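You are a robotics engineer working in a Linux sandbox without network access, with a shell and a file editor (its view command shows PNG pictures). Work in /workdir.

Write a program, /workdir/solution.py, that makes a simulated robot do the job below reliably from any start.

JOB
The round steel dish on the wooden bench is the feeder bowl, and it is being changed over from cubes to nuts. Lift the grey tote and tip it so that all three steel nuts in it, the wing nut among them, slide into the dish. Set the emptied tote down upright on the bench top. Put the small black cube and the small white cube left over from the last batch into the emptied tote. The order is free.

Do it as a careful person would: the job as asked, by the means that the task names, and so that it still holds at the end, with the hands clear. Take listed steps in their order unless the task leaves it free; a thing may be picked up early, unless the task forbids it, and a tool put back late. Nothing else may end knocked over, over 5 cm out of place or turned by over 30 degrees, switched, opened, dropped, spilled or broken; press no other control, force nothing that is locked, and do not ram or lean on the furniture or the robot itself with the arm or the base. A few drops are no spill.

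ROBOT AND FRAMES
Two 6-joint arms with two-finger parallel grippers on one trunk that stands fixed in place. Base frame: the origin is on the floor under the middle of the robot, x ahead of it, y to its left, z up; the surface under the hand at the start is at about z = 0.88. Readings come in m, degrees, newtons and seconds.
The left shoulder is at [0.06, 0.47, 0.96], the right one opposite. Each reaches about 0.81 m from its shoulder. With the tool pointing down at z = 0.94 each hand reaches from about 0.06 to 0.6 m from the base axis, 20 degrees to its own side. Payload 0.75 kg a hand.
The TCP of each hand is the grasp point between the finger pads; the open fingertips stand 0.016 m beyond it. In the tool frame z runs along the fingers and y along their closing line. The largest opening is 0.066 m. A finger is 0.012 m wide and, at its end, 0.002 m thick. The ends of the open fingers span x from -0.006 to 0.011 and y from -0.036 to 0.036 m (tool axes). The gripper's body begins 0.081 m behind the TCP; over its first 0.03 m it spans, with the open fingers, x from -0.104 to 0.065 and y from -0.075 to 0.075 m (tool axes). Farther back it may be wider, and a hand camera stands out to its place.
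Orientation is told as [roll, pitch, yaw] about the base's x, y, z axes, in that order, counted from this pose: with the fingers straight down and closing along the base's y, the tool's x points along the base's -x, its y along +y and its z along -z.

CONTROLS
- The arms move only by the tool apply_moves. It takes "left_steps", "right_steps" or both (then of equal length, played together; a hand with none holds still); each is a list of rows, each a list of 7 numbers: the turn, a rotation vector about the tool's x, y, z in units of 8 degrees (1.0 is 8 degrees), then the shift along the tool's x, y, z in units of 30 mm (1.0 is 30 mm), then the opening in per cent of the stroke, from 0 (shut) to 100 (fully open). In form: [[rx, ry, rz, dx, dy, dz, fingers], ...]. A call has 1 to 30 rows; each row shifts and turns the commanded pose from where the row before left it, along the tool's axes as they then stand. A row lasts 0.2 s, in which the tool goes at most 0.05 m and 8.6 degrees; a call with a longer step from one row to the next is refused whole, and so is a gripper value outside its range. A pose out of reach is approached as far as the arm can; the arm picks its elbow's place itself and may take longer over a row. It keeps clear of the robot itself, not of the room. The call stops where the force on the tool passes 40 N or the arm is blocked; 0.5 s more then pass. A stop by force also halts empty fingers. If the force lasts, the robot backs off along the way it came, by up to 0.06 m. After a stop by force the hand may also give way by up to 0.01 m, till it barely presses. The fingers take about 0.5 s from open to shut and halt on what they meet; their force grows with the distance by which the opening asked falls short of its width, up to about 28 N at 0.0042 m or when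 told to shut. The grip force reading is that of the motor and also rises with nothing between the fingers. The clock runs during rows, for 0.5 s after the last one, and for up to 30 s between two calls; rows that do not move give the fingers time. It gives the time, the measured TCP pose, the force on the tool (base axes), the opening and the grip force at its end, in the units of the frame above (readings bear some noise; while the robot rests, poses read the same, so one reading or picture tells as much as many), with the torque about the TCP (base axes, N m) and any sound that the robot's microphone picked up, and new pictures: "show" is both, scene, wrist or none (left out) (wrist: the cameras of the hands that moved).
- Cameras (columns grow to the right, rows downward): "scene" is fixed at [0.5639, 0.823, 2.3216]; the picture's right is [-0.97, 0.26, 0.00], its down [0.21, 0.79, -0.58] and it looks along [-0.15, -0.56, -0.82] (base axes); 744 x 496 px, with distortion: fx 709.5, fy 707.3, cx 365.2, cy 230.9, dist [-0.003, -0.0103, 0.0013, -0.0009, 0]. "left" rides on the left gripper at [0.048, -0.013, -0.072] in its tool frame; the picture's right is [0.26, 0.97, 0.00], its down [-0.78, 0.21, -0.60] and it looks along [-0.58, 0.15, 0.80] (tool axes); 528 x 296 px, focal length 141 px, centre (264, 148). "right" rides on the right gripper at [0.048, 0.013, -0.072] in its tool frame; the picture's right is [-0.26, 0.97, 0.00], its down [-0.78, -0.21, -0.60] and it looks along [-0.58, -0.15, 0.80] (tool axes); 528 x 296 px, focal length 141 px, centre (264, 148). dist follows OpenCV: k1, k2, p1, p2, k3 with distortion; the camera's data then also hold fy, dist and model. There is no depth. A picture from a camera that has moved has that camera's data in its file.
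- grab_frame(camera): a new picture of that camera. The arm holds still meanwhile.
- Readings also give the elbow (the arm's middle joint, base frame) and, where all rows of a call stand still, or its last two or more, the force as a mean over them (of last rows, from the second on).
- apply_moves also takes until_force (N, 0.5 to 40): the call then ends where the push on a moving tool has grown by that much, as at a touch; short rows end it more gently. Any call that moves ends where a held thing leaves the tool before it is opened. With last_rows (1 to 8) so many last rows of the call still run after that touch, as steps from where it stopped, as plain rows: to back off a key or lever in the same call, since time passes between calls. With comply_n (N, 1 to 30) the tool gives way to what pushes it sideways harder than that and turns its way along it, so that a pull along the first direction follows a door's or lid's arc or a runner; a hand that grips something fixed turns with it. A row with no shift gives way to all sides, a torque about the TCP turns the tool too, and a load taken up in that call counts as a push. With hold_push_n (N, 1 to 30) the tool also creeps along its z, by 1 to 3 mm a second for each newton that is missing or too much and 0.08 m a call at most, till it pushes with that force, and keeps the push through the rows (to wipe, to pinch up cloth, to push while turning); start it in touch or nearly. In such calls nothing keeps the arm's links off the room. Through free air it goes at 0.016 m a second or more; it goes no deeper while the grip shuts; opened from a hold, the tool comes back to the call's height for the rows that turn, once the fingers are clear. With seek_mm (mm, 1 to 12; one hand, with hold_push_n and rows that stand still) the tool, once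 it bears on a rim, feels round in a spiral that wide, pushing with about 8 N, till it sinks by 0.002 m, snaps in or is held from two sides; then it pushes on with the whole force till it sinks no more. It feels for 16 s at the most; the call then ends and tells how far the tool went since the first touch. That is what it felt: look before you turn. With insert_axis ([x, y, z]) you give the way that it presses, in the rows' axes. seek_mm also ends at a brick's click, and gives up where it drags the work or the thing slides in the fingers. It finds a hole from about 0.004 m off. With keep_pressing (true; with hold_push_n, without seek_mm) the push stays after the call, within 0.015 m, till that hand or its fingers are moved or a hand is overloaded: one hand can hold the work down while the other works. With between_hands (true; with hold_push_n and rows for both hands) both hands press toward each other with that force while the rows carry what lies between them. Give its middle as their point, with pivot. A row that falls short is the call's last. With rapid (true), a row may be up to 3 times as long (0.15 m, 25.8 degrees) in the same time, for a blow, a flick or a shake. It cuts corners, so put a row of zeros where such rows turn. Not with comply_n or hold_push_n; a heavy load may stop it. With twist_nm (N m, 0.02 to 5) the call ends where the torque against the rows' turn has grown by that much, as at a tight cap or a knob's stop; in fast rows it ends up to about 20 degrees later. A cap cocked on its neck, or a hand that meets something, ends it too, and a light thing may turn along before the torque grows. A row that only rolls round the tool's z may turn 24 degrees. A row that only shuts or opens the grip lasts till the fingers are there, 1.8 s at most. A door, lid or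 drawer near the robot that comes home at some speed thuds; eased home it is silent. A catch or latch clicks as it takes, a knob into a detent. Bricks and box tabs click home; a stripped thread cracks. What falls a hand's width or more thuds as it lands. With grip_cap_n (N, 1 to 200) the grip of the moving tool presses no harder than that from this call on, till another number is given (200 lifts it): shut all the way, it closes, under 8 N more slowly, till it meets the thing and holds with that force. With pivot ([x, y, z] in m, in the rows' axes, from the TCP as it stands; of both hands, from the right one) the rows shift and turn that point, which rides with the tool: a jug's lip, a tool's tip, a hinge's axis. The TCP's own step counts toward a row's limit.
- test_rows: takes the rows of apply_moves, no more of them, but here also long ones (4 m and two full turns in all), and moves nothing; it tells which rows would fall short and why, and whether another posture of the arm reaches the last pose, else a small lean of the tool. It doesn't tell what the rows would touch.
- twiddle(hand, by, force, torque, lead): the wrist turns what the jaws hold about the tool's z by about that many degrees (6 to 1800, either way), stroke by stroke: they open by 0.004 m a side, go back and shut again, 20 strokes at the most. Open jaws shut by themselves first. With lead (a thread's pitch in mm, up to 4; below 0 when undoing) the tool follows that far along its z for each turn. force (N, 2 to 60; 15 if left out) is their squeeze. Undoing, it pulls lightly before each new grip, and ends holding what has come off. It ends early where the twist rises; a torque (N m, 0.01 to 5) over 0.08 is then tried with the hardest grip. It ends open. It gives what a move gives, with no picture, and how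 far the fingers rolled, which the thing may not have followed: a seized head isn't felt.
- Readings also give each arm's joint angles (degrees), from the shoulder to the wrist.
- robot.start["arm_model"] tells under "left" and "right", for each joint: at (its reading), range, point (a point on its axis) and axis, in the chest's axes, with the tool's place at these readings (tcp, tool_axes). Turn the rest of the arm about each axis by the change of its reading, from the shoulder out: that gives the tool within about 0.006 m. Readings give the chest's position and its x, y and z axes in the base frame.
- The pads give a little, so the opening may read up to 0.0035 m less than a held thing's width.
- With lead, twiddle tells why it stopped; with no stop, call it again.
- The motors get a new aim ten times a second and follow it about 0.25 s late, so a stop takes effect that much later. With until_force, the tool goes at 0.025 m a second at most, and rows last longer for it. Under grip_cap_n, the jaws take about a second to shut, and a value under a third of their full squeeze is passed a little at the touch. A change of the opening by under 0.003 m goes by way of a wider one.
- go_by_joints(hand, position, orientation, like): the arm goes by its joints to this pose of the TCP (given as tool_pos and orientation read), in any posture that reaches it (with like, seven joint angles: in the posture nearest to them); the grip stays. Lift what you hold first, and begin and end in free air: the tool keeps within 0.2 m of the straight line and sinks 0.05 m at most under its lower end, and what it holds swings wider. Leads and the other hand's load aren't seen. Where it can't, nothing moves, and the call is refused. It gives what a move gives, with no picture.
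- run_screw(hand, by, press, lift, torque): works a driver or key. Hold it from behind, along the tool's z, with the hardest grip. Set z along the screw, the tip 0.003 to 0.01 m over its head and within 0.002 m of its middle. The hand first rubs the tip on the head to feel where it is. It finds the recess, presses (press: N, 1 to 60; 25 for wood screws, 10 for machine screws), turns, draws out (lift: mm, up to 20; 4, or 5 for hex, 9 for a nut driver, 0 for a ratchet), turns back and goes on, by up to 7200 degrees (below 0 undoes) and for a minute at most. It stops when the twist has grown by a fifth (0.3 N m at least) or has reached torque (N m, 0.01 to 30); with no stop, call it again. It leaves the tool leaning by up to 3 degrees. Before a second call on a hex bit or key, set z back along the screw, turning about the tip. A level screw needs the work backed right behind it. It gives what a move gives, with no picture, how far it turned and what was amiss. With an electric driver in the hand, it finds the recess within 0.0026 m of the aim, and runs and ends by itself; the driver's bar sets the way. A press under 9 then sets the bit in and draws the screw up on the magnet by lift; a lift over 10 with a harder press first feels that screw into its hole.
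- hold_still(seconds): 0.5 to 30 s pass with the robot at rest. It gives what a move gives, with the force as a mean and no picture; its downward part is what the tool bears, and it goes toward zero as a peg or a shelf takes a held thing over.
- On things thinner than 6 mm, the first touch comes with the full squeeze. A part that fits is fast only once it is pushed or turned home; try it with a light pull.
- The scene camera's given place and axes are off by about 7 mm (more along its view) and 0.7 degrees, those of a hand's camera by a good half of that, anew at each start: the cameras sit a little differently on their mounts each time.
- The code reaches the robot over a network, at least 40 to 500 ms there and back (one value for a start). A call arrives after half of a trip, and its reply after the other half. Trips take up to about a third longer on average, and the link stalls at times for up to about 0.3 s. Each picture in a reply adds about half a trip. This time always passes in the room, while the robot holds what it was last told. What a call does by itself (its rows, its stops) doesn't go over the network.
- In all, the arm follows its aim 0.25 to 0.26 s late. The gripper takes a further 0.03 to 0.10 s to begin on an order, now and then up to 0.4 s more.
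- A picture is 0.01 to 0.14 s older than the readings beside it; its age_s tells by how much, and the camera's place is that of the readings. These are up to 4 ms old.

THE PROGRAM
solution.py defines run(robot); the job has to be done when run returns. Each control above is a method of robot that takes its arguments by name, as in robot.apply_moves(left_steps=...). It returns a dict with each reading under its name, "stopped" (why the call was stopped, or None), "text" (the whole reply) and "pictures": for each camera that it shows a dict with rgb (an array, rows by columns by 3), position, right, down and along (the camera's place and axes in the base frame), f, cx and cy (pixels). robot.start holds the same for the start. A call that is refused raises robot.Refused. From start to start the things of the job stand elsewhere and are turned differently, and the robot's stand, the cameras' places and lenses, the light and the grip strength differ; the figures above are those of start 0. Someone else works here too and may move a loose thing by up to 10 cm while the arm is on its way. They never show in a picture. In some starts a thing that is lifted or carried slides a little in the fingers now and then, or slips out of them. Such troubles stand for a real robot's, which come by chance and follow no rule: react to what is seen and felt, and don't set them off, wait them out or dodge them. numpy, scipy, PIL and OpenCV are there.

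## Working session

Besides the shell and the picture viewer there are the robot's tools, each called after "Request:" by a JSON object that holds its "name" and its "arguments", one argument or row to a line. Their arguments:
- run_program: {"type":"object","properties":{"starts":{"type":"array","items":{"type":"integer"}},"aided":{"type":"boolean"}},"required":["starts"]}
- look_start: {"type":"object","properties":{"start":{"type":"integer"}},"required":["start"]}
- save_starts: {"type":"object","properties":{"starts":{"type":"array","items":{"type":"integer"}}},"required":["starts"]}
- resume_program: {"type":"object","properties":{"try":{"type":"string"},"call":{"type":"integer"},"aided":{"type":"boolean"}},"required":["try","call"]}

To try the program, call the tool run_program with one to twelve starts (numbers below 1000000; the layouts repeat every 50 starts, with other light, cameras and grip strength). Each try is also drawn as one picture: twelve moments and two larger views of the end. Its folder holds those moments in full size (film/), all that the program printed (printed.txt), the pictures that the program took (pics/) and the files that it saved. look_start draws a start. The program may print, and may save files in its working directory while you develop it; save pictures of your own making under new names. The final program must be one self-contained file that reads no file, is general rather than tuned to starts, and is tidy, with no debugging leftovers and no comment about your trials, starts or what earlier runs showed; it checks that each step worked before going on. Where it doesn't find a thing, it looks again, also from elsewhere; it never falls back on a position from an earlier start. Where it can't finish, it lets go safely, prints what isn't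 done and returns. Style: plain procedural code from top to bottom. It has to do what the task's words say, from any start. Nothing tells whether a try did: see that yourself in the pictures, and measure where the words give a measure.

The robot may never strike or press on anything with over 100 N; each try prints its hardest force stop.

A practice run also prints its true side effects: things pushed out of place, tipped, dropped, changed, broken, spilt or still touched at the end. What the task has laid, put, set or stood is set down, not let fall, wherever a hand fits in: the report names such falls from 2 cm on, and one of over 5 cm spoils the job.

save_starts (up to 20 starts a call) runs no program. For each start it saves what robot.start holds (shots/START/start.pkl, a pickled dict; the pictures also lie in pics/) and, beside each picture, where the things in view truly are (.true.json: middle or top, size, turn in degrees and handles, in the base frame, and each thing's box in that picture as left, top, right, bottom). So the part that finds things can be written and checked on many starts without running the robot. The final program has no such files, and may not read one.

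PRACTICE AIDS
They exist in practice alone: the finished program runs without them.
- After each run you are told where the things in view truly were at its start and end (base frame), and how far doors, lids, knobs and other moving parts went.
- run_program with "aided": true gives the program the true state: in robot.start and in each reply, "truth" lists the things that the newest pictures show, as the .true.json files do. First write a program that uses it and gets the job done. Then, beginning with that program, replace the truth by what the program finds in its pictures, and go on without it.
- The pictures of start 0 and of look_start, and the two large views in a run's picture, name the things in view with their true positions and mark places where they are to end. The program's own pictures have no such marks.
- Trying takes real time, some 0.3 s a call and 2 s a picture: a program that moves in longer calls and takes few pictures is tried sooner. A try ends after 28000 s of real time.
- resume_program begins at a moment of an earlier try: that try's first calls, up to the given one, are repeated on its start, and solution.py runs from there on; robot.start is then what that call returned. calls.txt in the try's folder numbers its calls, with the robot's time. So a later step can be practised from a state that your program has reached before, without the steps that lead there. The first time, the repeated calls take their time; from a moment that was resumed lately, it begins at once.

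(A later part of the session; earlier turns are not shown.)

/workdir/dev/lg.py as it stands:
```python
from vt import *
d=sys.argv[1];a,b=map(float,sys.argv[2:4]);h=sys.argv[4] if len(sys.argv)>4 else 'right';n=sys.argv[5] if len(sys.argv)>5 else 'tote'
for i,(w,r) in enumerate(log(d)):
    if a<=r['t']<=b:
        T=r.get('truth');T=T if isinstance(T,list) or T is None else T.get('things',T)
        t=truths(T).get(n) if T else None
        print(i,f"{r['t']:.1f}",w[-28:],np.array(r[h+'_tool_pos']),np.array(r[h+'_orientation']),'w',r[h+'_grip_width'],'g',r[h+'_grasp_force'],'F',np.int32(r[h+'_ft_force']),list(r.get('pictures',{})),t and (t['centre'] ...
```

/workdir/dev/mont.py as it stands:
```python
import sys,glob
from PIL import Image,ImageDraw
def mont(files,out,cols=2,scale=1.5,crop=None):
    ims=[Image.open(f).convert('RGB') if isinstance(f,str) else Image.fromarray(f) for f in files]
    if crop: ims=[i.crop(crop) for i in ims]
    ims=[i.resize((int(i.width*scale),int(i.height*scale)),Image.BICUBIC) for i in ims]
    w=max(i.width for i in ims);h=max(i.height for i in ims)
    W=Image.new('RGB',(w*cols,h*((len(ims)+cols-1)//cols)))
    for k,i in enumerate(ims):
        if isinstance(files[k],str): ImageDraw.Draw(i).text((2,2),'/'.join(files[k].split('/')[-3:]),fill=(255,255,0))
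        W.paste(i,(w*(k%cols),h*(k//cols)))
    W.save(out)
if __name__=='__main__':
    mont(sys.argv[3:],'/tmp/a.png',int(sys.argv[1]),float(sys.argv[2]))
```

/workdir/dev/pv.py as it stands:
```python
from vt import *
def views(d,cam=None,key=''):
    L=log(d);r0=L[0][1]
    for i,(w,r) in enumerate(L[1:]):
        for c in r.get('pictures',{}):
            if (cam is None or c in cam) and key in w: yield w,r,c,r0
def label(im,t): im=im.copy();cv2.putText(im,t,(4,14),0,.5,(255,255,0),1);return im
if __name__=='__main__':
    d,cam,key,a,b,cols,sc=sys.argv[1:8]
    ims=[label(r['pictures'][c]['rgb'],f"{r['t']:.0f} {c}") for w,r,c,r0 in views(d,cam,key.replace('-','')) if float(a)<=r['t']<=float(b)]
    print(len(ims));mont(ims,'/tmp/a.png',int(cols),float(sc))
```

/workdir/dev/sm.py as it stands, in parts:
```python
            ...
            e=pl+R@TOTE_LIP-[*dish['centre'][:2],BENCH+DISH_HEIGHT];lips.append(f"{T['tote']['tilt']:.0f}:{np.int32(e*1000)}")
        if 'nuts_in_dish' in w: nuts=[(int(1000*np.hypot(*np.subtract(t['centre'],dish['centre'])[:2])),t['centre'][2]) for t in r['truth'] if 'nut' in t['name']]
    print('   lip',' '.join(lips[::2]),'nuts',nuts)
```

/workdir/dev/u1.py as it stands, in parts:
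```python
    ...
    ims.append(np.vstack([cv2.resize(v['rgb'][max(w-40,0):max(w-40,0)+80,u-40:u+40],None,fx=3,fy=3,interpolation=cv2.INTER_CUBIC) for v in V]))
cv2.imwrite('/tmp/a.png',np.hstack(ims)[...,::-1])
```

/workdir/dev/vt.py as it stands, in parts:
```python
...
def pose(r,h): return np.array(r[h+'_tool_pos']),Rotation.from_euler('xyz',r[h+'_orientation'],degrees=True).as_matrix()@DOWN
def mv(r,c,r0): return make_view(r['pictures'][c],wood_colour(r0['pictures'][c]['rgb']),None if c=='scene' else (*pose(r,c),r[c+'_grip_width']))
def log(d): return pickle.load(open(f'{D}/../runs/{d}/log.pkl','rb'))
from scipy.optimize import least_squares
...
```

Request:
{"name": "run_program", "arguments": {
  "starts": [1147,1148,1149,1150,1192,1242,1196,1171,1157,1185,1154,1162]
}}

```text
start 1147: the program ran to its end; ended at 245 s after 172 calls; force stops 0; side effects: none; picture: runs/026_start1147/film.png
truly, at the start (base frame, m): grey tote middle [0.42, 0.05, 0.94], turned -90.0 degrees; steel parts dish middle [0.567, -0.193, 0.901], turned 88.0 degrees; nut middle [0.42, 0.05, 0.888], turned -90.0 degrees; wing nut middle [0.45, 0.025, 0.894], turned -90.0 degrees; nut middle [0.42, 0.0, 0.888], turned -90.0 degrees; side bench top top [0.538, -0.07, 0.88], turned -90.0 degrees; cube middle [0.271, -0.166, 0.892], turned -59.0 degrees; cube middle [0.432, 0.268, 0.892], turned -125.0 degrees; microfibre cloth middle [0.433, -0.413, 0.883], its own corners [[0.286, -0.28, 0.883], [0.297, -0.54, 0.883], [0.563, -0.536, 0.883], [0.552, -0.277, 0.886]], 100% lying open; pen middle [0.318, 0.794, 0.961], turned -93.0 degrees; spray bottle trigger middle [0.682, 0.402, 1.105], turned to -0.0 degrees (shut 0.0, open 20.0); pen middle [0.318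, 0.836, 0.961], turned -88.0 degrees; cube middle [0.226, 0.796, 0.897], turned -89.0 degrees; desk lamp middle [0.656, -0.51, 1.108], turned -110.0 degrees; worn pen middle [0.318, 0.878, 0.961], turned -96.0 degrees
truly, at the end (base frame, m): grey tote middle [0.39, 0.036, 0.94], turned -90.0 degrees; steel parts dish middle [0.567, -0.193, 0.901], turned 88.0 degrees; nut middle [0.618, -0.206, 0.898], turned 165.0 degrees; wing nut middle [0.522, -0.204, 0.9], turned 108.0 degrees; nut middle [0.581, -0.215, 0.902], turned -52.0 degrees; side bench top top [0.538, -0.07, 0.88], turned -90.0 degrees; cube middle [0.385, 0.076, 0.896], turned -89.0 degrees; cube middle [0.386, -0.001, 0.896], turned -90.0 degrees; microfibre cloth middle [0.433, -0.413, 0.883], its own corners [[0.286, -0.28, 0.883], [0.297, -0.54, 0.883], [0.563, -0.536, 0.883], [0.552, -0.277, 0.886]], 100% lying open
truly, parts that move: spray bottle trigger turns from 0 (shut) to 20 (open) degrees: -0 at the start, -0 to -0 on the way, -0 at the end; socket switch turns from -7 (shut) to 7 (open) degrees: -7 at the start, -7 to -7 on the way, -7 at the end
Done: tote emptied and set down
Done: nuts seen in the dish and none beside it
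Done: black cube put into the tote
Done: white cube put into the tote
Done: hands clear

start 1148: the program ran to its end; ended at 270 s after 167 calls; force stops 0; side effects: none; picture: runs/026_start1148/film.png
truly, at the start (base frame, m): grey tote middle [0.42, 0.0, 0.94], turned -90.0 degrees; steel parts dish middle [0.536, -0.279, 0.901], turned 158.0 degrees; nut middle [0.42, 0.0, 0.888], turned -90.0 degrees; wing nut middle [0.45, -0.025, 0.894], turned -90.0 degrees; nut middle [0.42, -0.05, 0.888], turned -90.0 degrees; side bench top top [0.538, -0.12, 0.88], turned -90.0 degrees; cube middle [0.279, -0.279, 0.892], turned -112.0 degrees; cube middle [0.498, 0.277, 0.892], turned -176.0 degrees; pen middle [0.318, 0.744, 0.961], turned -93.0 degrees; pen middle [0.318, 0.786, 0.961], turned -88.0 degrees; cube middle [0.226, 0.746, 0.897], turned -89.0 degrees; spray bottle trigger middle [0.682, 0.352, 1.105], turned to -0.0 degrees (shut 0.0, open 20.0); worn pen middle [0.318, 0.828, 0.961], turned -96.0 degrees; cube middle [0.226, 0.788, 0.897], turned -91.0 degrees; cube pallet middle [0.205, 0.788, 0.886], turned -90.0 degrees; pen rack middle [0.318, 0.828, 0.914], turned -90.0 degrees
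truly, at the end (base frame, m): grey tote middle [0.39, 0.008, 0.94], turned -89.0 degrees; steel parts dish middle [0.536, -0.279, 0.901], turned 158.0 degrees; nut middle [0.503, -0.282, 0.902], turned -36.0 degrees; wing nut middle [0.489, -0.296, 0.899], turned -74.0 degrees; side bench top top [0.538, -0.12, 0.88], turned -90.0 degrees; cube middle [0.393, 0.05, 0.896], turned 1.0 degrees; cube middle [0.391, -0.028, 0.896], turned 178.0 degrees
truly, parts that move: spray bottle trigger turns from 0 (shut) to 20 (open) degrees: -0 at the start, -0 to -0 on the way, -0 at the end; right side bench drawer slides from 0 (shut) to 385 (open) mm: 0 at the start, 0 to 0 on the way, 0 at the end; second socket switch turns from -7 (shut) to 7 (open) degrees: 7 at the start, 7 to 7 on the way, 7 at the end; socket switch turns from -7 (shut) to 7 (open) degrees: -7 at the start, -7 to -7 on the way, -7 at the end
Done: tote emptied and set down
Done: nuts seen in the dish and none beside it
Done: black cube put into the tote
Done: white cube put into the tote
Done: hands clear

start 1149: the program ran to its end; ended at 269 s after 170 calls; force stops 0; side effects: none; picture: runs/026_start1149/film.png
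truly, at the start (base frame, m): grey tote middle [0.42, 0.05, 0.94], turned -90.0 degrees; steel parts dish middle [0.508, -0.221, 0.901], turned -53.0 degrees; nut middle [0.42, 0.05, 0.888], turned -90.0 degrees; wing nut middle [0.45, 0.025, 0.894], turned -90.0 degrees; nut middle [0.42, 0.0, 0.888], turned -90.0 degrees; side bench top top [0.538, -0.07, 0.88], turned -90.0 degrees; cube middle [0.31, -0.244, 0.892], turned 50.0 degrees; cube middle [0.507, 0.299, 0.892], turned -74.0 degrees; pen middle [0.318, 0.794, 0.961], turned -93.0 degrees; spray bottle trigger middle [0.682, 0.402, 1.105], turned to -0.0 degrees (shut 0.0, open 20.0); pen middle [0.318, 0.836, 0.961], turned -88.0 degrees; cube middle [0.226, 0.796, 0.897], turned -89.0 degrees; microfibre cloth middle [0.433, -0.413, 0.883], its own corners [[0.286, -0.28, 0.883], [0.297, -0.54, 0.883], [0.563, -0.536, 0.883], [0.552, -0.277, 0.886]], 100% lying open
truly, at the end (base frame, m): grey tote middle [0.391, 0.029, 0.94], turned -90.0 degrees; steel parts dish middle [0.508, -0.221, 0.901], turned -53.0 degrees; nut middle [0.538, -0.238, 0.902], turned 143.0 degrees; wing nut middle [0.472, -0.245, 0.9], turned 143.0 degrees; nut middle [0.455, -0.229, 0.902], turned -168.0 degrees; side bench top top [0.538, -0.07, 0.88], turned -90.0 degrees; cube middle [0.394, 0.068, 0.896], turned 179.0 degrees; cube middle [0.392, -0.018, 0.896], turned -89.0 degrees; microfibre cloth middle [0.433, -0.413, 0.883], its own corners [[0.286, -0.28, 0.883], [0.297, -0.54, 0.883], [0.563, -0.536, 0.883], [0.552, -0.277, 0.886]], 100% lying open
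truly, parts that move: spray bottle trigger turns from 0 (shut) to 20 (open) degrees: -0 at the start, -0 to -0 on the way, -0 at the end; second socket switch turns from -7 (shut) to 7 (open) degrees: 7 at the start, 7 to 7 on the way, 7 at the end; socket switch turns from -7 (shut) to 7 (open) degrees: -7 at the start, -7 to -7 on the way, -7 at the end
Done: tote emptied and set down
Done: nuts seen in the dish and none beside it
Done: black cube put into the tote
Done: white cube put into the tote
Done: hands clear

start 1150: the program ran to its end; ended at 223 s after 163 calls; force stops 0; side effects: none; picture: runs/026_start1150/film.png
truly, at the start (base frame, m): grey tote middle [0.42, 0.0, 0.94], turned -90.0 degrees; steel parts dish middle [0.489, -0.269, 0.901], turned 57.0 degrees; nut middle [0.42, 0.0, 0.888], turned -90.0 degrees; wing nut middle [0.45, -0.025, 0.894], turned -90.0 degrees; nut middle [0.42, -0.05, 0.888], turned -90.0 degrees; side bench top top [0.538, -0.12, 0.88], turned -90.0 degrees; cube middle [0.241, -0.209, 0.892], turned -69.0 degrees; cube middle [0.48, 0.2, 0.892], turned -118.0 degrees; pen middle [0.318, 0.744, 0.961], turned -93.0 degrees; pen middle [0.318, 0.786, 0.961], turned -88.0 degrees; cube middle [0.226, 0.746, 0.897], turned -89.0 degrees; spray bottle trigger middle [0.682, 0.352, 1.105], turned to -0.0 degrees (shut 0.0, open 20.0); worn pen middle [0.318, 0.828, 0.961], turned -96.0 degrees; lid middle [0.7, -0.32, 1.09], turned -90.0 degrees; microfibre cloth middle [0.433, -0.463, 0.883], its own corners [[0.286, -0.33, 0.883], [0.297, -0.59, 0.883], [0.563, -0.586, 0.883], [0.552, -0.327, 0.886]], 100% lying open; cube middle [0.226, 0.788, 0.897], turned -91.0 degrees
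truly, at the end (base frame, m): grey tote middle [0.409, 0.01, 0.94], turned -90.0 degrees; steel parts dish middle [0.489, -0.269, 0.901], turned 57.0 degrees; nut middle [0.516, -0.271, 0.898], turned -15.0 degrees; wing nut middle [0.457, -0.287, 0.899], turned -111.0 degrees; nut middle [0.507, -0.296, 0.898], turned -149.0 degrees; side bench top top [0.538, -0.12, 0.88], turned -90.0 degrees; cube middle [0.407, 0.048, 0.896], turned -90.0 degrees; cube middle [0.398, -0.04, 0.896], turned -93.0 degrees
truly, parts that move: spray bottle trigger turns from 0 (shut) to 20 (open) degrees: -0 at the start, -0 to -0 on the way, -0 at the end; second socket switch turns from -7 (shut) to 7 (open) degrees: 7 at the start, 7 to 7 on the way, 7 at the end
Done: tote emptied and set down
Done: nuts seen in the dish and none beside it
Done: black cube put into the tote
Done: white cube put into the tote
Done: hands clear

start 1192: the program ran to its end; ended at 223 s after 166 calls; force stops 0; side effects: none; picture: runs/026_start1192/film.png
truly, at the start (base frame, m): grey tote middle [0.42, 0.05, 0.94], turned -90.0 degrees; steel parts dish middle [0.475, -0.226, 0.901], turned -138.0 degrees; nut middle [0.42, 0.05, 0.888], turned -90.0 degrees; wing nut middle [0.45, 0.025, 0.894], turned -90.0 degrees; nut middle [0.42, 0.0, 0.888], turned -90.0 degrees; side bench top top [0.538, -0.07, 0.88], turned -90.0 degrees; cube middle [0.24, -0.157, 0.892], turned -129.0 degrees; cube middle [0.522, 0.232, 0.892], turned 173.0 degrees
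truly, at the end (base frame, m): grey tote middle [0.403, 0.019, 0.94], turned -89.0 degrees; steel parts dish middle [0.475, -0.226, 0.901], turned -138.0 degrees; nut middle [0.524, -0.22, 0.902], turned 117.0 degrees; wing nut middle [0.445, -0.267, 0.905], turned -140.0 degrees; nut middle [0.463, -0.199, 0.898], turned -15.0 degrees; cube middle [0.402, 0.055, 0.896], turned 2.0 degrees; cube middle [0.393, -0.024, 0.896], turned 178.0 degrees; microfibre cloth middle [0.433, -0.413, 0.883], its own corners [[0.286, -0.28, 0.883], [0.297, -0.54, 0.883], [0.563, -0.536, 0.883], [0.552, -0.277, 0.886]], 100% lying open
truly, parts that move: left side bench drawer slides from 0 (shut) to 385 (open) mm: 0 at the start, 0 to 0 on the way, 0 at the end; right side bench drawer slides from 0 (shut) to 385 (open) mm: 0 at the start, 0 to 0 on the way, 0 at the end; spray bottle trigger turns from 0 (shut) to 20 (open) degrees: -0 at the start, -0 to -0 on the way, -0 at the end; socket switch turns from -7 (shut) to 7 (open) degrees: -7 at the start, -7 to -7 on the way, -7 at the end; second socket switch turns from -7 (shut) to 7 (open) degrees: 7 at the start, 7 to 7 on the way, 7 at the end
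Done: tote emptied and set down
Done: nuts seen in the dish and none beside it
Done: black cube put into the tote
Done: white cube put into the tote
Done: hands clear

start 1242: the program ran to its end; ended at 258 s after 165 calls; force stops 0; side effects: none; picture: runs/026_start1242/film.png
truly, at the start (base frame, m): grey tote middle [0.42, 0.05, 0.94], turned -90.0 degrees; steel parts dish middle [0.475, -0.226, 0.901], turned -138.0 degrees; nut middle [0.42, 0.05, 0.888], turned -90.0 degrees; wing nut middle [0.45, 0.025, 0.894], turned -90.0 degrees; nut middle [0.42, 0.0, 0.888], turned -90.0 degrees; side bench top top [0.538, -0.07, 0.88], turned -90.0 degrees; cube middle [0.24, -0.157, 0.892], turned -129.0 degrees; cube middle [0.522, 0.232, 0.892], turned 173.0 degrees; microfibre cloth middle [0.433, -0.413, 0.883], its own corners [[0.286, -0.28, 0.883], [0.297, -0.54, 0.883], [0.563, -0.536, 0.883], [0.552, -0.277, 0.886]], 100% lying open; pen middle [0.318, 0.794, 0.961], turned -93.0 degrees; spray bottle trigger middle [0.682, 0.402, 1.105], turned to -0.0 degrees (shut 0.0, open 20.0); pen middle [0.318, 0.836, 0.961], turned -88.0 degrees; cube middle [0.226, 0.796, 0.897], turned -89.0 degrees; desk lamp middle [0.656, -0.51, 1.108], turned -110.0 degrees; worn pen middle [0.318, 0.878, 0.961], turned -96.0 degrees
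truly, at the end (base frame, m): grey tote middle [0.414, 0.019, 0.94], turned -91.0 degrees; steel parts dish middle [0.475, -0.226, 0.901], turned -137.0 degrees; nut middle [0.488, -0.247, 0.902], turned 47.0 degrees; wing nut middle [0.463, -0.255, 0.904], turned 90.0 degrees; nut middle [0.442, -0.205, 0.902], turned 48.0 degrees; cube middle [0.416, 0.062, 0.896], turned -92.0 degrees; cube middle [0.411, -0.018, 0.896], turned -179.0 degrees; microfibre cloth middle [0.433, -0.413, 0.883], its own corners [[0.286, -0.28, 0.883], [0.297, -0.54, 0.883], [0.563, -0.536, 0.883], [0.552, -0.277, 0.886]], 100% lying open; left side bench drawer middle [0.418, 0.159, 0.759], slid to 0.0 (shut 0.0, open 0.385)
truly, parts that move: spray bottle trigger turns from 0 (shut) to 20 (open) degrees: -0 at the start, -0 to -0 on the way, -0 at the end; right side bench drawer slides from 0 (shut) to 385 (open) mm: 0 at the start, 0 to 0 on the way, 0 at the end; second socket switch turns from -7 (shut) to 7 (open) degrees: 7 at the start, 7 to 7 on the way, 7 at the end; socket switch turns from -7 (shut) to 7 (open) degrees: -7 at the start, -7 to -7 on the way, -7 at the end; left side bench drawer slides from 0 (shut) to 385 (open) mm: 0 at the start, 0 to 0 on the way, 0 at the end
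Done: tote emptied and set down
Done: nuts seen in the dish and none beside it
Done: black cube put into the tote
Done: white cube put into the tote
Done: hands clear

start 1196: the program ran to its end; ended at 227 s after 162 calls; force stops 0; side effects: none; picture: runs/026_start1196/film.png
truly, at the start (base frame, m): grey tote middle [0.42, 0.05, 0.94], turned -90.0 degrees; steel parts dish middle [0.492, -0.243, 0.901], turned -102.0 degrees; nut middle [0.42, 0.05, 0.888], turned -90.0 degrees; wing nut middle [0.45, 0.025, 0.894], turned -90.0 degrees; nut middle [0.42, 0.0, 0.888], turned -90.0 degrees; side bench top top [0.538, -0.07, 0.88], turned -90.0 degrees; cube middle [0.264, -0.196, 0.892], turned 166.0 degrees; cube middle [0.418, 0.255, 0.892], turned -114.0 degrees; microfibre cloth middle [0.433, -0.413, 0.883], its own corners [[0.286, -0.28, 0.883], [0.297, -0.54, 0.883], [0.563, -0.536, 0.883], [0.552, -0.277, 0.886]], 100% lying open; lid middle [0.7, -0.27, 1.09], turned -90.0 degrees
truly, at the end (base frame, m): grey tote middle [0.392, 0.033, 0.94], turned -91.0 degrees; steel parts dish middle [0.492, -0.243, 0.901], turned -102.0 degrees; nut middle [0.504, -0.288, 0.902], turned 125.0 degrees; wing nut middle [0.442, -0.234, 0.9], turned 81.0 degrees; nut middle [0.462, -0.223, 0.902], turned 11.0 degrees; side bench top top [0.538, -0.07, 0.88], turned -90.0 degrees; cube middle [0.394, 0.074, 0.896], turned 179.0 degrees; cube middle [0.382, -0.017, 0.896], turned -91.0 degrees; microfibre cloth middle [0.433, -0.413, 0.883], its own corners [[0.286, -0.28, 0.883], [0.297, -0.54, 0.883], [0.563, -0.536, 0.883], [0.552, -0.277, 0.886]], 100% lying open
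truly, parts that move: spray bottle trigger turns from 0 (shut) to 20 (open) degrees: -0 at the start, -0 to -0 on the way, -0 at the end; socket switch turns from -7 (shut) to 7 (open) degrees: -7 at the start, -7 to -7 on the way, -7 at the end; second socket switch turns from -7 (shut) to 7 (open) degrees: 7 at the start, 7 to 7 on the way, 7 at the end
Done: tote emptied and set down
Done: nuts seen in the dish and none beside it
Done: black cube put into the tote
Done: white cube put into the tote
Done: hands clear

start 1171: the program ran to its end; ended at 247 s after 182 calls; force stops 0; side effects: none; picture: runs/026_start1171/film.png
truly, at the start (base frame, m): grey tote middle [0.42, 0.0, 0.94], turned -90.0 degrees; steel parts dish middle [0.466, -0.324, 0.904], turned 4.0 degrees; nut middle [0.42, 0.0, 0.888], turned -90.0 degrees; wing nut middle [0.45, -0.025, 0.894], turned -90.0 degrees; nut middle [0.42, -0.05, 0.888], turned -90.0 degrees; side bench top top [0.538, -0.12, 0.88], turned -90.0 degrees; cube middle [0.241, -0.291, 0.892], turned 53.0 degrees; cube middle [0.423, 0.198, 0.892], turned -123.0 degrees; pen middle [0.318, 0.744, 0.961], turned -93.0 degrees; pen middle [0.318, 0.786, 0.961], turned -88.0 degrees; cube middle [0.226, 0.746, 0.897], turned -89.0 degrees; spray bottle trigger middle [0.682, 0.352, 1.105], turned to -0.0 degrees (shut 0.0, open 20.0); worn pen middle [0.318, 0.828, 0.961], turned -96.0 degrees; lid middle [0.7, -0.32, 1.09], turned -90.0 degrees; microfibre cloth middle [0.433, -0.462, 0.883], its own corners [[0.286, -0.33, 0.883], [0.297, -0.59, 0.883], [0.563, -0.584, 0.883], [0.551, -0.325, 0.886]], 100% lying open; cube middle [0.226, 0.788, 0.897], turned -91.0 degrees
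truly, at the end (base frame, m): grey tote middle [0.404, -0.011, 0.94], turned -91.0 degrees; steel parts dish middle [0.466, -0.324, 0.904], turned 4.0 degrees; nut middle [0.498, -0.289, 0.901], turned 82.0 degrees; wing nut middle [0.479, -0.286, 0.899], turned 126.0 degrees; nut middle [0.463, -0.311, 0.9], turned 160.0 degrees; cube middle [0.407, 0.042, 0.896], turned -179.0 degrees; cube middle [0.406, -0.062, 0.896], turned -90.0 degrees
truly, parts that move: spray bottle trigger turns from 0 (shut) to 20 (open) degrees: -0 at the start, -0 to -0 on the way, -0 at the end; left side bench drawer slides from 0 (shut) to 385 (open) mm: 0 at the start, 0 to 0 on the way, 0 at the end; right side bench drawer slides from 0 (shut) to 385 (open) mm: 0 at the start, 0 to 0 on the way, 0 at the end; socket switch turns from -7 (shut) to 7 (open) degrees: -7 at the start, -7 to -7 on the way, -7 at the end; second socket switch turns from -7 (shut) to 7 (open) degrees: 7 at the start, 7 to 7 on the way, 7 at the end
Setback: the tote slipped.
Done: tote emptied and set down
Done: nuts seen in the dish and none beside it
Done: black cube put into the tote
Done: white cube put into the tote
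Done: hands clear

start 1157: the program ran to its end; ended at 298 s after 207 calls; force stops 0; side effects: none; picture: runs/026_start1157/film.png
truly, at the start (base frame, m): grey tote middle [0.42, 0.0, 0.94], turned -90.0 degrees; steel parts dish middle [0.515, -0.284, 0.901], turned 52.0 degrees; nut middle [0.42, 0.0, 0.888], turned -90.0 degrees; wing nut middle [0.45, -0.025, 0.894], turned -90.0 degrees; nut middle [0.42, -0.05, 0.888], turned -90.0 degrees; side bench top top [0.538, -0.12, 0.88], turned -90.0 degrees; cube middle [0.279, -0.297, 0.892], turned -84.0 degrees; cube middle [0.531, 0.179, 0.892], turned 156.0 degrees; pen middle [0.318, 0.744, 0.961], turned -93.0 degrees; pen middle [0.318, 0.786, 0.961], turned -88.0 degrees; cube middle [0.226, 0.746, 0.897], turned -89.0 degrees; spray bottle trigger middle [0.682, 0.352, 1.105], turned to -0.0 degrees (shut 0.0, open 20.0); worn pen middle [0.318, 0.828, 0.961], turned -96.0 degrees; microfibre cloth middle [0.433, -0.463, 0.883], its own corners [[0.286, -0.33, 0.883], [0.297, -0.59, 0.883], [0.563, -0.586, 0.883], [0.552, -0.327, 0.886]], 100% lying open; cube middle [0.226, 0.788, 0.897], turned -91.0 degrees; lid middle [0.7, -0.32, 1.09], turned -90.0 degrees
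truly, at the end (base frame, m): grey tote middle [0.389, -0.03, 0.94], turned -93.0 degrees; steel parts dish middle [0.515, -0.284, 0.901], turned 52.0 degrees; nut middle [0.535, -0.326, 0.898], turned -157.0 degrees; wing nut middle [0.498, -0.28, 0.899], turned 97.0 degrees; nut middle [0.504, -0.324, 0.902], turned 151.0 degrees; side bench top top [0.538, -0.12, 0.88], turned -90.0 degrees; cube middle [0.393, 0.011, 0.896], turned -93.0 degrees; cube middle [0.388, -0.076, 0.896], turned 177.0 degrees
truly, parts that move: spray bottle trigger turns from 0 (shut) to 20 (open) degrees: -0 at the start, -0 to -0 on the way, -0 at the end; socket switch turns from -7 (shut) to 7 (open) degrees: -7 at the start, -7 to -7 on the way, -7 at the end; second socket switch turns from -7 (shut) to 7 (open) degrees: 7 at the start, 7 to 7 on the way, 7 at the end
Setback: the left arm is blocked.
Done: tote emptied and set down
Done: nuts seen in the dish and none beside it
Done: black cube put into the tote
Done: white cube put into the tote
Done: hands clear

start 1185: the program ran to its end; ended at 232 s after 163 calls; force stops 0; side effects: none; picture: runs/026_start1185/film.png
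truly, at the start (base frame, m): grey tote middle [0.47, 0.05, 0.94], turned -90.0 degrees; steel parts dish middle [0.606, -0.261, 0.903], turned -106.0 degrees; nut middle [0.47, 0.05, 0.888], turned -90.0 degrees; wing nut middle [0.5, 0.025, 0.894], turned -90.0 degrees; nut middle [0.47, 0.0, 0.888], turned -90.0 degrees; side bench top top [0.588, -0.07, 0.88], turned -90.0 degrees; cube middle [0.3, -0.193, 0.892], turned 11.0 degrees; cube middle [0.457, 0.265, 0.892], turned 123.0 degrees; pen middle [0.368, 0.794, 0.961], turned -93.0 degrees; pen middle [0.368, 0.836, 0.961], turned -88.0 degrees; cube middle [0.276, 0.796, 0.897], turned -89.0 degrees; spray bottle trigger middle [0.732, 0.402, 1.105], turned to -0.0 degrees (shut 0.0, open 20.0)
truly, at the end (base frame, m): grey tote middle [0.404, 0.017, 0.94], turned -91.0 degrees; steel parts dish middle [0.606, -0.261, 0.903], turned -106.0 degrees; nut middle [0.63, -0.219, 0.902], turned 92.0 degrees; wing nut middle [0.591, -0.273, 0.906], turned -116.0 degrees; nut middle [0.588, -0.208, 0.902], turned -140.0 degrees; side bench top top [0.588, -0.07, 0.88], turned -90.0 degrees; cube middle [0.405, 0.062, 0.896], turned -1.0 degrees; cube middle [0.4, -0.013, 0.896], turned 90.0 degrees
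truly, parts that move: spray bottle trigger turns from 0 (shut) to 20 (open) degrees: -0 at the start, -0 to -0 on the way, -0 at the end; second socket switch turns from -7 (shut) to 7 (open) degrees: 7 at the start, 7 to 7 on the way, 7 at the end; socket switch turns from -7 (shut) to 7 (open) degrees: -7 at the start, -7 to -7 on the way, -7 at the end; desk lamp switch slides from 0 (shut) to 2 (open) mm: -0 at the start, -0 to -0 on the way, -0 at the end; right side bench drawer slides from 0 (shut) to 385 (open) mm: 0 at the start, 0 to 0 on the way, 0 at the end
Done: tote emptied and set down
Done: nuts seen in the dish and none beside it
Done: black cube put into the tote
Done: white cube put into the tote
Done: hands clear

start 1154: the program ran to its end; ended at 287 s after 182 calls; force stops 0; side effects: none; picture: runs/026_start1154/film.png
truly, at the start (base frame, m): grey tote middle [0.47, 0.05, 0.94], turned -90.0 degrees; steel parts dish middle [0.526, -0.203, 0.901], turned -172.0 degrees; nut middle [0.47, 0.05, 0.888], turned -90.0 degrees; wing nut middle [0.5, 0.025, 0.894], turned -90.0 degrees; nut middle [0.47, 0.0, 0.888], turned -90.0 degrees; cube middle [0.324, -0.214, 0.892], turned 138.0 degrees; cube middle [0.42, 0.302, 0.892], turned -44.0 degrees; microfibre cloth middle [0.483, -0.413, 0.883], its own corners [[0.336, -0.28, 0.883], [0.347, -0.54, 0.883], [0.613, -0.536, 0.883], [0.602, -0.277, 0.886]], 100% lying open; pen middle [0.368, 0.794, 0.961], turned -93.0 degrees; pen middle [0.368, 0.836, 0.961], turned -88.0 degrees; cube middle [0.276, 0.796, 0.897], turned -89.0 degrees; spray bottle trigger middle [0.732, 0.402, 1.105], turned to -0.0 degrees (shut 0.0, open 20.0)
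truly, at the end (base frame, m): grey tote middle [0.393, 0.027, 0.94], turned -89.0 degrees; steel parts dish middle [0.526, -0.203, 0.901], turned -172.0 degrees; nut middle [0.508, -0.187, 0.898], turned 49.0 degrees; wing nut middle [0.525, -0.21, 0.9], turned 51.0 degrees; nut middle [0.517, -0.167, 0.898], turned -125.0 degrees; side bench top top [0.588, -0.07, 0.88], turned -90.0 degrees; cube middle [0.394, 0.067, 0.896], turned 179.0 degrees; cube middle [0.394, -0.004, 0.896], turned -180.0 degrees
truly, parts that move: spray bottle trigger turns from 0 (shut) to 20 (open) degrees: -0 at the start, -0 to -0 on the way, -0 at the end; socket switch turns from -7 (shut) to 7 (open) degrees: -7 at the start, -7 to -7 on the way, -7 at the end; second socket switch turns from -7 (shut) to 7 (open) degrees: 7 at the start, 7 to 7 on the way, 7 at the end
Done: tote emptied and set down
Done: nuts seen in the dish and none beside it
Done: black cube put into the tote
Done: white cube put into the tote
Done: hands clear

start 1162: the program ran to its end; ended at 270 s after 163 calls; force stops 0; side effects: none; picture: runs/026_start1162/film.png
truly, at the start (base frame, m): grey tote middle [0.42, -0.05, 0.94], turned -90.0 degrees; steel parts dish middle [0.464, -0.349, 0.903], turned 21.0 degrees; nut middle [0.42, -0.05, 0.888], turned -90.0 degrees; wing nut middle [0.45, -0.075, 0.894], turned -90.0 degrees; nut middle [0.42, -0.1, 0.888], turned -90.0 degrees; side bench top top [0.538, -0.17, 0.88], turned -90.0 degrees; cube middle [0.312, -0.321, 0.892], turned 177.0 degrees; cube middle [0.475, 0.188, 0.892], turned -132.0 degrees; pen middle [0.318, 0.694, 0.961], turned -93.0 degrees; pen middle [0.318, 0.736, 0.961], turned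 -88.0 degrees; cube middle [0.226, 0.696, 0.897], turned -89.0 degrees; worn pen middle [0.318, 0.778, 0.961], turned -96.0 degrees; cube middle [0.226, 0.738, 0.897], turned -91.0 degrees; pen rack middle [0.318, 0.778, 0.914], turned -90.0 degrees; pen middle [0.318, 0.82, 0.961], turned -86.0 degrees; cube pallet middle [0.205, 0.738, 0.886], turned -90.0 degrees
truly, at the end (base frame, m): grey tote middle [0.393, -0.024, 0.94], turned -90.0 degrees; steel parts dish middle [0.464, -0.35, 0.903], turned 21.0 degrees; nut middle [0.445, -0.296, 0.902], turned -160.0 degrees; wing nut middle [0.425, -0.316, 0.901], turned -142.0 degrees; nut middle [0.473, -0.37, 0.904], turned 112.0 degrees; side bench top top [0.538, -0.17, 0.88], turned -90.0 degrees; cube middle [0.389, 0.024, 0.896], turned -89.0 degrees; cube middle [0.39, -0.067, 0.896], turned -174.0 degrees
truly, parts that move: second socket switch turns from -7 (shut) to 7 (open) degrees: 7 at the start, 7 to 7 on the way, 7 at the end; spray bottle trigger turns from 0 (shut) to 20 (open) degrees: -0 at the start, -0 to -0 on the way, -0 at the end
Done: tote emptied and set down
Done: nuts seen in the dish and none beside it
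Done: black cube put into the tote
Done: white cube put into the tote
Done: hands clear
```

```bash
cd /workdir/dev; python3 sm.py 026; grep -B14 -A10 "SETBACK" ../runs/026_start1157/out.txt | cut -c1-200; cat > dishpics.py <<'E'
from vt import *
ims=[]
for p in sorted(sum((glob.glob('../runs/'+a+'*') for a in sys.argv[1:]),[])):
    L=log(p[8:]);r=[r for w,r in L if 'nuts_in_dish' in w and r.get('pictures')][-1]
    im=cv2.resize(r['pictures']['right']['rgb'][40:200,170:350],None,fx=2.2,fy=2.2,interpolation=cv2.INTER_CUBIC)
    cv2.putText(im,p[17:],(5,20),0,.6,(255,0,0),2);ims.append(im)
while len(ims)>4 and len(ims)%4: ims.append(ims[0]*0)
cv2.imwrite('/tmp/a.png',np.vstack([np.hstack(ims[i:i+4]) for i in range(0,len(ims),4)])[...,::-1])
E
python3 dishpics.py 026_start1148
```

```text
== 026_start1147 glint [0.051] clutter [1914.0] nov [0.028] dish 0.61
== 026_start1148 glint [0.056] clutter [1652.0] nov [0.018] dish 0.66
== 026_start1149 glint [0.051] clutter [1758.0] nov [0.022] dish 0.56
== 026_start1150 glint [0.072] clutter [2243.0] nov [0.041] dish 0.67
== 026_start1154 glint [0.04] clutter [2230.0] nov [0.021] dish 0.53
== 026_start1157 glint [0.079] clutter [2210.0] nov [0.02] dish 0.58
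   !!SETBACK in move the left arm is blocked
== 026_start1162 glint [0.071] clutter [1165.0] nov [0.015] dish 0.53
== 026_start1171 glint [0.066, 0.096] clutter [2133.0] nov [0.021] dish 0.48
   !! 116.0 set_tote_down weak grip right 14.9 0.0001 [0.3092, 0.0019, 1.0757]
   !!SETBACK in move the tote slipped
   !! 116.8 let_go stopped in row 1 (right hand): the held thing left the tool; the commanded pose is now the measured one
   !! 116.8 let_go weak grip right 15.0 0.0001 [0.3091, 0.0026, 1.0756]
== 026_start1185 glint [0.047] clutter [1864.0] nov [0.032] dish 0.55
== 026_start1192 glint [0.038] clutter [1705.0] nov [0.014] dish 0.66
== 026_start1196 glint [0.051] clutter [1668.0] nov [0.069] dish 0.61
== 026_start1242 glint [0.039] clutter [1637.0] nov [0.024] dish 0.63
   !! 247.4 stow_cube/stow_cube left hand out of reach, approached as far as the arm can: row 1 (row 1: the arm can't take that pose from this posture; s
    search white cube scene [0.59 0.46 0.42] [0.53  0.185 0.881] [ 0  0 70]
    pick left [ 0.22  -0.604 -0.766] True
    put (array([-0.   , -0.039,  0.03 ]), array([ 0.   , -0.574, -0.819]))
192.2 stow_cube/stow_cube/close_in l [0.526 0.27  1.071] err [-2  0  0] lead [2 0 3] F 21 w 0.0532 q [  9  23  64  38  86 -80]
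193.3 stow_cube/stow_cube/close_in l [0.529 0.271 1.012] err [0 0 6] lead [ 0  0 -2] F 7 w 0.0532 q [  8  23  74  40  77 -88]
    search white cube wrist [0.72 0.26 0.19] [0.528 0.193 0.87 ] [ 0 -2 66]
196.1 stow_cube/stow_cube/close_in l [0.525 0.22  0.932] err [0 0 0] lead [-1 -4 -3] F 6 w 0.0532 q [ 15  29  79  40  66 -94]
    search white cube wrist [0.67 0.67 0.27] [0.528 0.183 0.87 ] [-1 -3 61]
199.5 stow_cube/stow_cube/close_in l [0.525 0.182 0.894] err [ 0 -3 -1] lead [0 0 3] F 5 w 0.0529 q [  18   36   76   43   63 -100]
202.4 stow_cube/stow_cube l [0.521 0.183 0.923] err [ -3   1 -20] lead [ 3 -1 23] F 10 w 0.0242 q [ 18  34  74  41  68 -95]
    put (array([-0.   , -0.039,  0.03 ]), array([ 0.   , -0.574, -0.819]))
205.7 stow_cube/stow_cube/close_in l [0.391 0.041 1.044] err [  0  -1 -16] lead [ 0  1 20] F 18 w 0.0242 q [ 49  33  44   7  92 -32]
    search tote wrist [0.55 0.54 0.54] [ 0.402 -0.009  0.874] [ 1  0 -3]
209.2 stow_cube/stow_cube/close_in l [0.407 0.033 1.028] err [ 1 -1  0] lead [-1  2 20] F 25 w 0.0242 q [ 43  25  66  27  67 -56]
!!SETBACK in move the left arm is blocked
219.4 let_go l [0.527 0.18  1.053] err [  2  -1 -17] lead [-2  1 21] F 28 w 0.0241 q [ 19  32  52  37  86 -79]
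222.1 let_go l [0.526 0.183 0.907] err [0 0 3] lead [0 0 0] F 6 w 0.0238 q [ 18  35  75  42  64 -99]
    lowered left [ 2 -1  2]
233.1 let_go/park l [0.112 0.205 1.098] err [ 2 -4 -2] lead [-2  4  6] F 13 w 0.0659 q [ 79 -15  99   0  97   1]
    search tote scene [0.68 0.68 0.4 ] [ 0.393 -0.031  0.872] [ 0 -1 -2]
    search dish scene [0.6  0.59 0.2 ] [ 0.51  -0.275  0.879] [0 0 0]
    search black cube scene [0.72 0.32 0.32] [0.394 0.015 0.88 ] [ 0  0 -7]
    search white cube scene [0.58 0.44 0.41] [0.53  0.183 0.88 ] [0 0 2]
238.2 stow_cube/stow_cube/look_into_tote l [0.392 0.048 1.056] err [-3  0 -3] lead [3 0 7] F 22 w 0.0659 q [ 47  26  55  11  83 -36]
    search tote wrist [0.61 0.61 0.61] [ 0.398 -0.021  0.874] [ 2 -4 -5]
```

View /tmp/a.png

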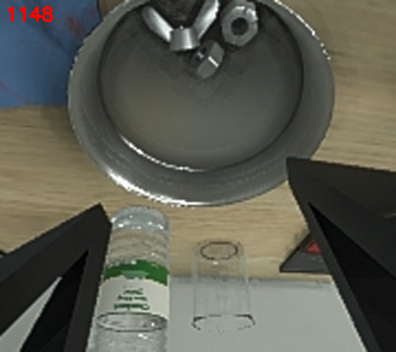

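```bash
cd /workdir/dev; python3 lg.py 026_start1157 205 217 left; echo; python3 lg.py 026_start1171 110 119 right; sed -n '/weak grip/,/novelty/p' ../runs/026_start1171/out.txt | cut -c1-170; grep -B3 -A3 "out of reach" ../runs/026_start1242/out.txt | cut -c1-220; python3 pv.py 026_start1171 scene,right - 100 135 3 0.7
```

```text
144 205.7 stow_cube/stow_cube/close_in [0.391 0.041 1.044] [ -1.2 -11.8 -83.2] w 0.0242 g 31.0 F [ 11 -13   4] [] None
145 205.7 stow_cube/stow_cube/close_in [0.391 0.041 1.044] [ -1.2 -11.8 -83.2] w 0.0242 g 31.0 F [ 11 -13   4] ['left'] None
146 208.3 stow_cube/stow_cube/close_in [0.404 0.032 1.03 ] [ -1.  -30.5 -92.6] w 0.0242 g 31.2 F [ 18 -17   5] [] None
147 209.2 stow_cube/stow_cube/close_in [0.407 0.033 1.028] [  0.1 -33.2 -93.3] w 0.0242 g 30.4 F [ 18 -17   4] [] None
148 211.0 stow_cube/stow_cube/close_in [ 0.411 -0.034  0.947] [  1.  -33.6 -93.9] w 0.0242 g 30.6 F [-13  17   4] [] None
149 211.9 stow_cube/stow_cube/close_in [ 0.414 -0.045  0.946] [  3.2 -34.7 -95.2] w 0.0242 g 31.2 F [-11  18  13] [] None
150 213.0 stow_cube/stow_cube/close_in [ 0.413 -0.044  0.945] [  3.6 -33.9 -96. ] w 0.0242 g 30.9 F [-14  16  -1] [] None
151 214.2 let_go [ 0.413 -0.044  0.945] [  3.4 -33.9 -95.9] w 0.0242 g 31.0 F [-12  14  -2] [] None
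152 215.7 let_go [ 0.409 -0.039  1.077] [  3.4 -33.3 -96.2] w 0.0242 g 30.6 F [-18  19 -10] [] None

76 111.6 set_tote_down [ 0.367 -0.11   1.137] [ -4.6 -22.1  41.9] w 0.0064 g 20.3 F [14 21  7] [] None
77 112.8 set_tote_down [ 0.353 -0.105  1.13 ] [ -8.4 -20.8  55.6] w 0.0064 g 20.3 F [14 20  7] [] None
78 114.6 set_tote_down [ 0.327 -0.042  1.097] [ -8.3 -22.5  79.8] w 0.0064 g 20.0 F [-5 -8 -4] [] None
79 116.0 set_tote_down [0.309 0.002 1.076] [-10.8 -25.6  96.1] w 0.0001 g 14.9 F [0 1 7] [] None
80 116.8 let_go [0.309 0.003 1.076] [-10.9 -25.7  96.2] w 0.0001 g 15.0 F [0 0 1] [] None
81 118.0 let_go [0.309 0.003 1.076] [-10.9 -25.7  96.2] w 0.0001 g 14.9 F [0 0 0] [] None
!! 116.0 set_tote_down weak grip right 14.9 0.0001 [0.3092, 0.0019, 1.0757]
!!SETBACK in move the tote slipped
!! 116.8 let_go stopped in row 1 (right hand): the held thing left the tool; the commanded pose is now the measured one
!! 116.8 let_go weak grip right 15.0 0.0001 [0.3091, 0.0026, 1.0756]
!! 118.0 let_go weak grip right 14.9 0.0001 [0.3091, 0.0026, 1.0756]
121.4 let_go/park r [ 0.11  -0.21   1.103] err [0 0 3] lead [0 0 0] F 14 w 0.0659 q [ 79 -17 100   0  96   1]
    search tote scene [0.58 0.57 0.56] [ 0.369 -0.014  0.887] [-1 -1 -7]
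    search dish scene [0.7  0.68 0.23] [ 0.458 -0.317  0.892] [-4  0 12]
    search black cube scene [0.79 0.38 0.34] [ 0.23  -0.284  0.879] [ 0  0 51]
    search white cube scene [0.78 0.51 0.51] [0.418 0.214 0.879] [ 0  0 54]
126.1 look_into_tote r [ 0.356 -0.078  1.069] err [-4 -4  8] lead [ 4  4 -4] F 20 w 0.0659 q [ 50  17  65   5  83 -24]
    search tote wrist [0.69 0.69 0.6 ] [ 0.38  -0.014  0.886] [ 2 -2 -3]
    glint 0.06640601
128.1 take_tote/take_tote/close_in r [ 0.268 -0.1    1.088] err [ 1  1 -1] lead [-1 -1  5] F 18 w 0.0659 q [ 55  -1  89  10  71 -27]
    search tote wrist [0.62 0.62 0.62] [ 0.38  -0.011  0.888] [ 2 -1 -3]
130.0 take_tote/take_tote/close_in r [ 0.285 -0.058  1.056] err [ 0 -5  4] lead [0 5 0] F 17 w 0.0659 q [ 56   5  87  12  63 -32]
    search tote wrist [0.65 0.64 0.64] [ 0.382 -0.001  0.888] [ 1  0 -4]
132.9 take_tote/take_tote/close_in r [ 0.289 -0.013  0.964] err [0 0 0] lead [ 0  2 -9] F 4 w 0.0659 q [ 59  17  89  12  51 -31]
    search tote scene [0.45 0.42 0.41] [ 0.379 -0.018  0.879] [-1 -1 -7]
    shift [-0.023  0.03   0.   ]
138.0 take_tote/take_tote r [ 0.289 -0.013  0.997] err [ 0  0 -4] lead [ 0  4 29] F 13 w 0.0045 q [ 62  14  86   1  53 -25]
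139.8 take_tote/take_tote r [ 0.274 -0.036  1.059] err [  0   1 -12] lead [ 0 -1 26] F 15 w 0.0045 q [ 62   9  81   2  66 -25]
    free [0.019 0.016 0.   ]
141.0 set_tote_down r [ 0.301 -0.013  1.074] err [-5 -6 22] lead [4 4 3] F 24 w 0.0045 q [ 60  13  74   5  65 -35]
    held True [0.538 0.542] [  9 -10  -8] [ 1  7 -2]
144.6 set_tote_down r [ 0.317 -0.019  0.991] err [ 0 -1  0] lead [ 1  1 -2] F 3 w 0.0045 q [ 57  17  83   7  56 -37]
    lowered right [0 3 0]
154.2 set_tote_down r [ 0.318 -0.075  1.062] err [ 1  2 -8] lead [-1 -2 12] F 9 w 0.0661 q [ 53   7  82   8  68 -41]
156.8 nuts_in_dish r [ 0.416 -0.334  1.067] err [ 0  4 -2] lead [ 0 -4  6] F 16 w 0.0661 q [ 20  -8 100   1  69   0]
157.8 nuts_in_dish r [ 0.414 -0.34   1.018] err [-1  0  5] lead [ 2 -4  0] F 11 w 0.0661 q [ 20  -8 110   0  58   0]
    search dish wrist [0.82 0.82 0.82] [ 0.469 -0.323  0.891] [-1  0 -1]
    clutter 2133
161.5 look_into_tote r [ 0.4   -0.075  1.069] err [ 2 -6  9] lead [-2  6 -5] F 26 w 0.0661 q [ 46  25  52   8  89 -33]
    search tote wrist [0.75 0.75 0.75] [ 0.412 -0.006  0.887] [ 2 -1  2]
    glint 0.0958752
164.7 locate/park r [ 0.112 -0.206  1.103] err [2 3 3] lead [-2 -3  0] F 13 w 0.0661 q [ 79 -16  99   0  97   0]
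    search tote scene [0.55 0.55 0.54] [ 0.409 -0.02   0.878] [-1 -1  0]
    search dish scene [0.73 0.71 0.24] [ 0.457 -0.324  0.892] [-4 -1  0]
    search black cube scene [0.78 0.38 0.37] [ 0.23  -0.291  0.879] [ 0  0 51]
    search white cube scene [0.78 0.51 0.43] [0.418 0.207 0.878] [ 0  0 54]
    novelty 0.0205986
235.5 stow_cube/stow_cube/close_in l [0.412 0.065 1.034] err [ 0 -1  1] lead [-2  2 18] F 20 w 0.0241 q [ 38  20  74  33  65 -64]
238.5 stow_cube/stow_cube/close_in l [ 0.411 -0.017  0.925] err [0 3 0] lead [ 0 -3  3] F 21 w 0.0241 q [ 45  36  68  32  53 -63]
    lowered left [ 4 -6  4]
!! 247.4 stow_cube/stow_cube left hand out of reach, approached as far as the arm can: row 1 (row 1: the arm can't take that pose from this posture; short by 0.0 m and 3.0 degrees
251.2 stow_cube/stow_cube l [0.413 0.069 1.027] err [ -3   3 -31] lead [ 3 -3 35] F 8 w 0.0381 q [ 38  21  73  31  67 -63]
253.8 stow_cube/stow_cube/look_into_tote l [0.411 0.073 1.082] err [-2  3 22] lead [ 5 -6 12] F 28 w 0.066 q [ 45  28  47   8  91 -36]
    search tote wrist [0.71 0.71 0.71] [0.409 0.009 0.883] [-2  0 -4]
6
```

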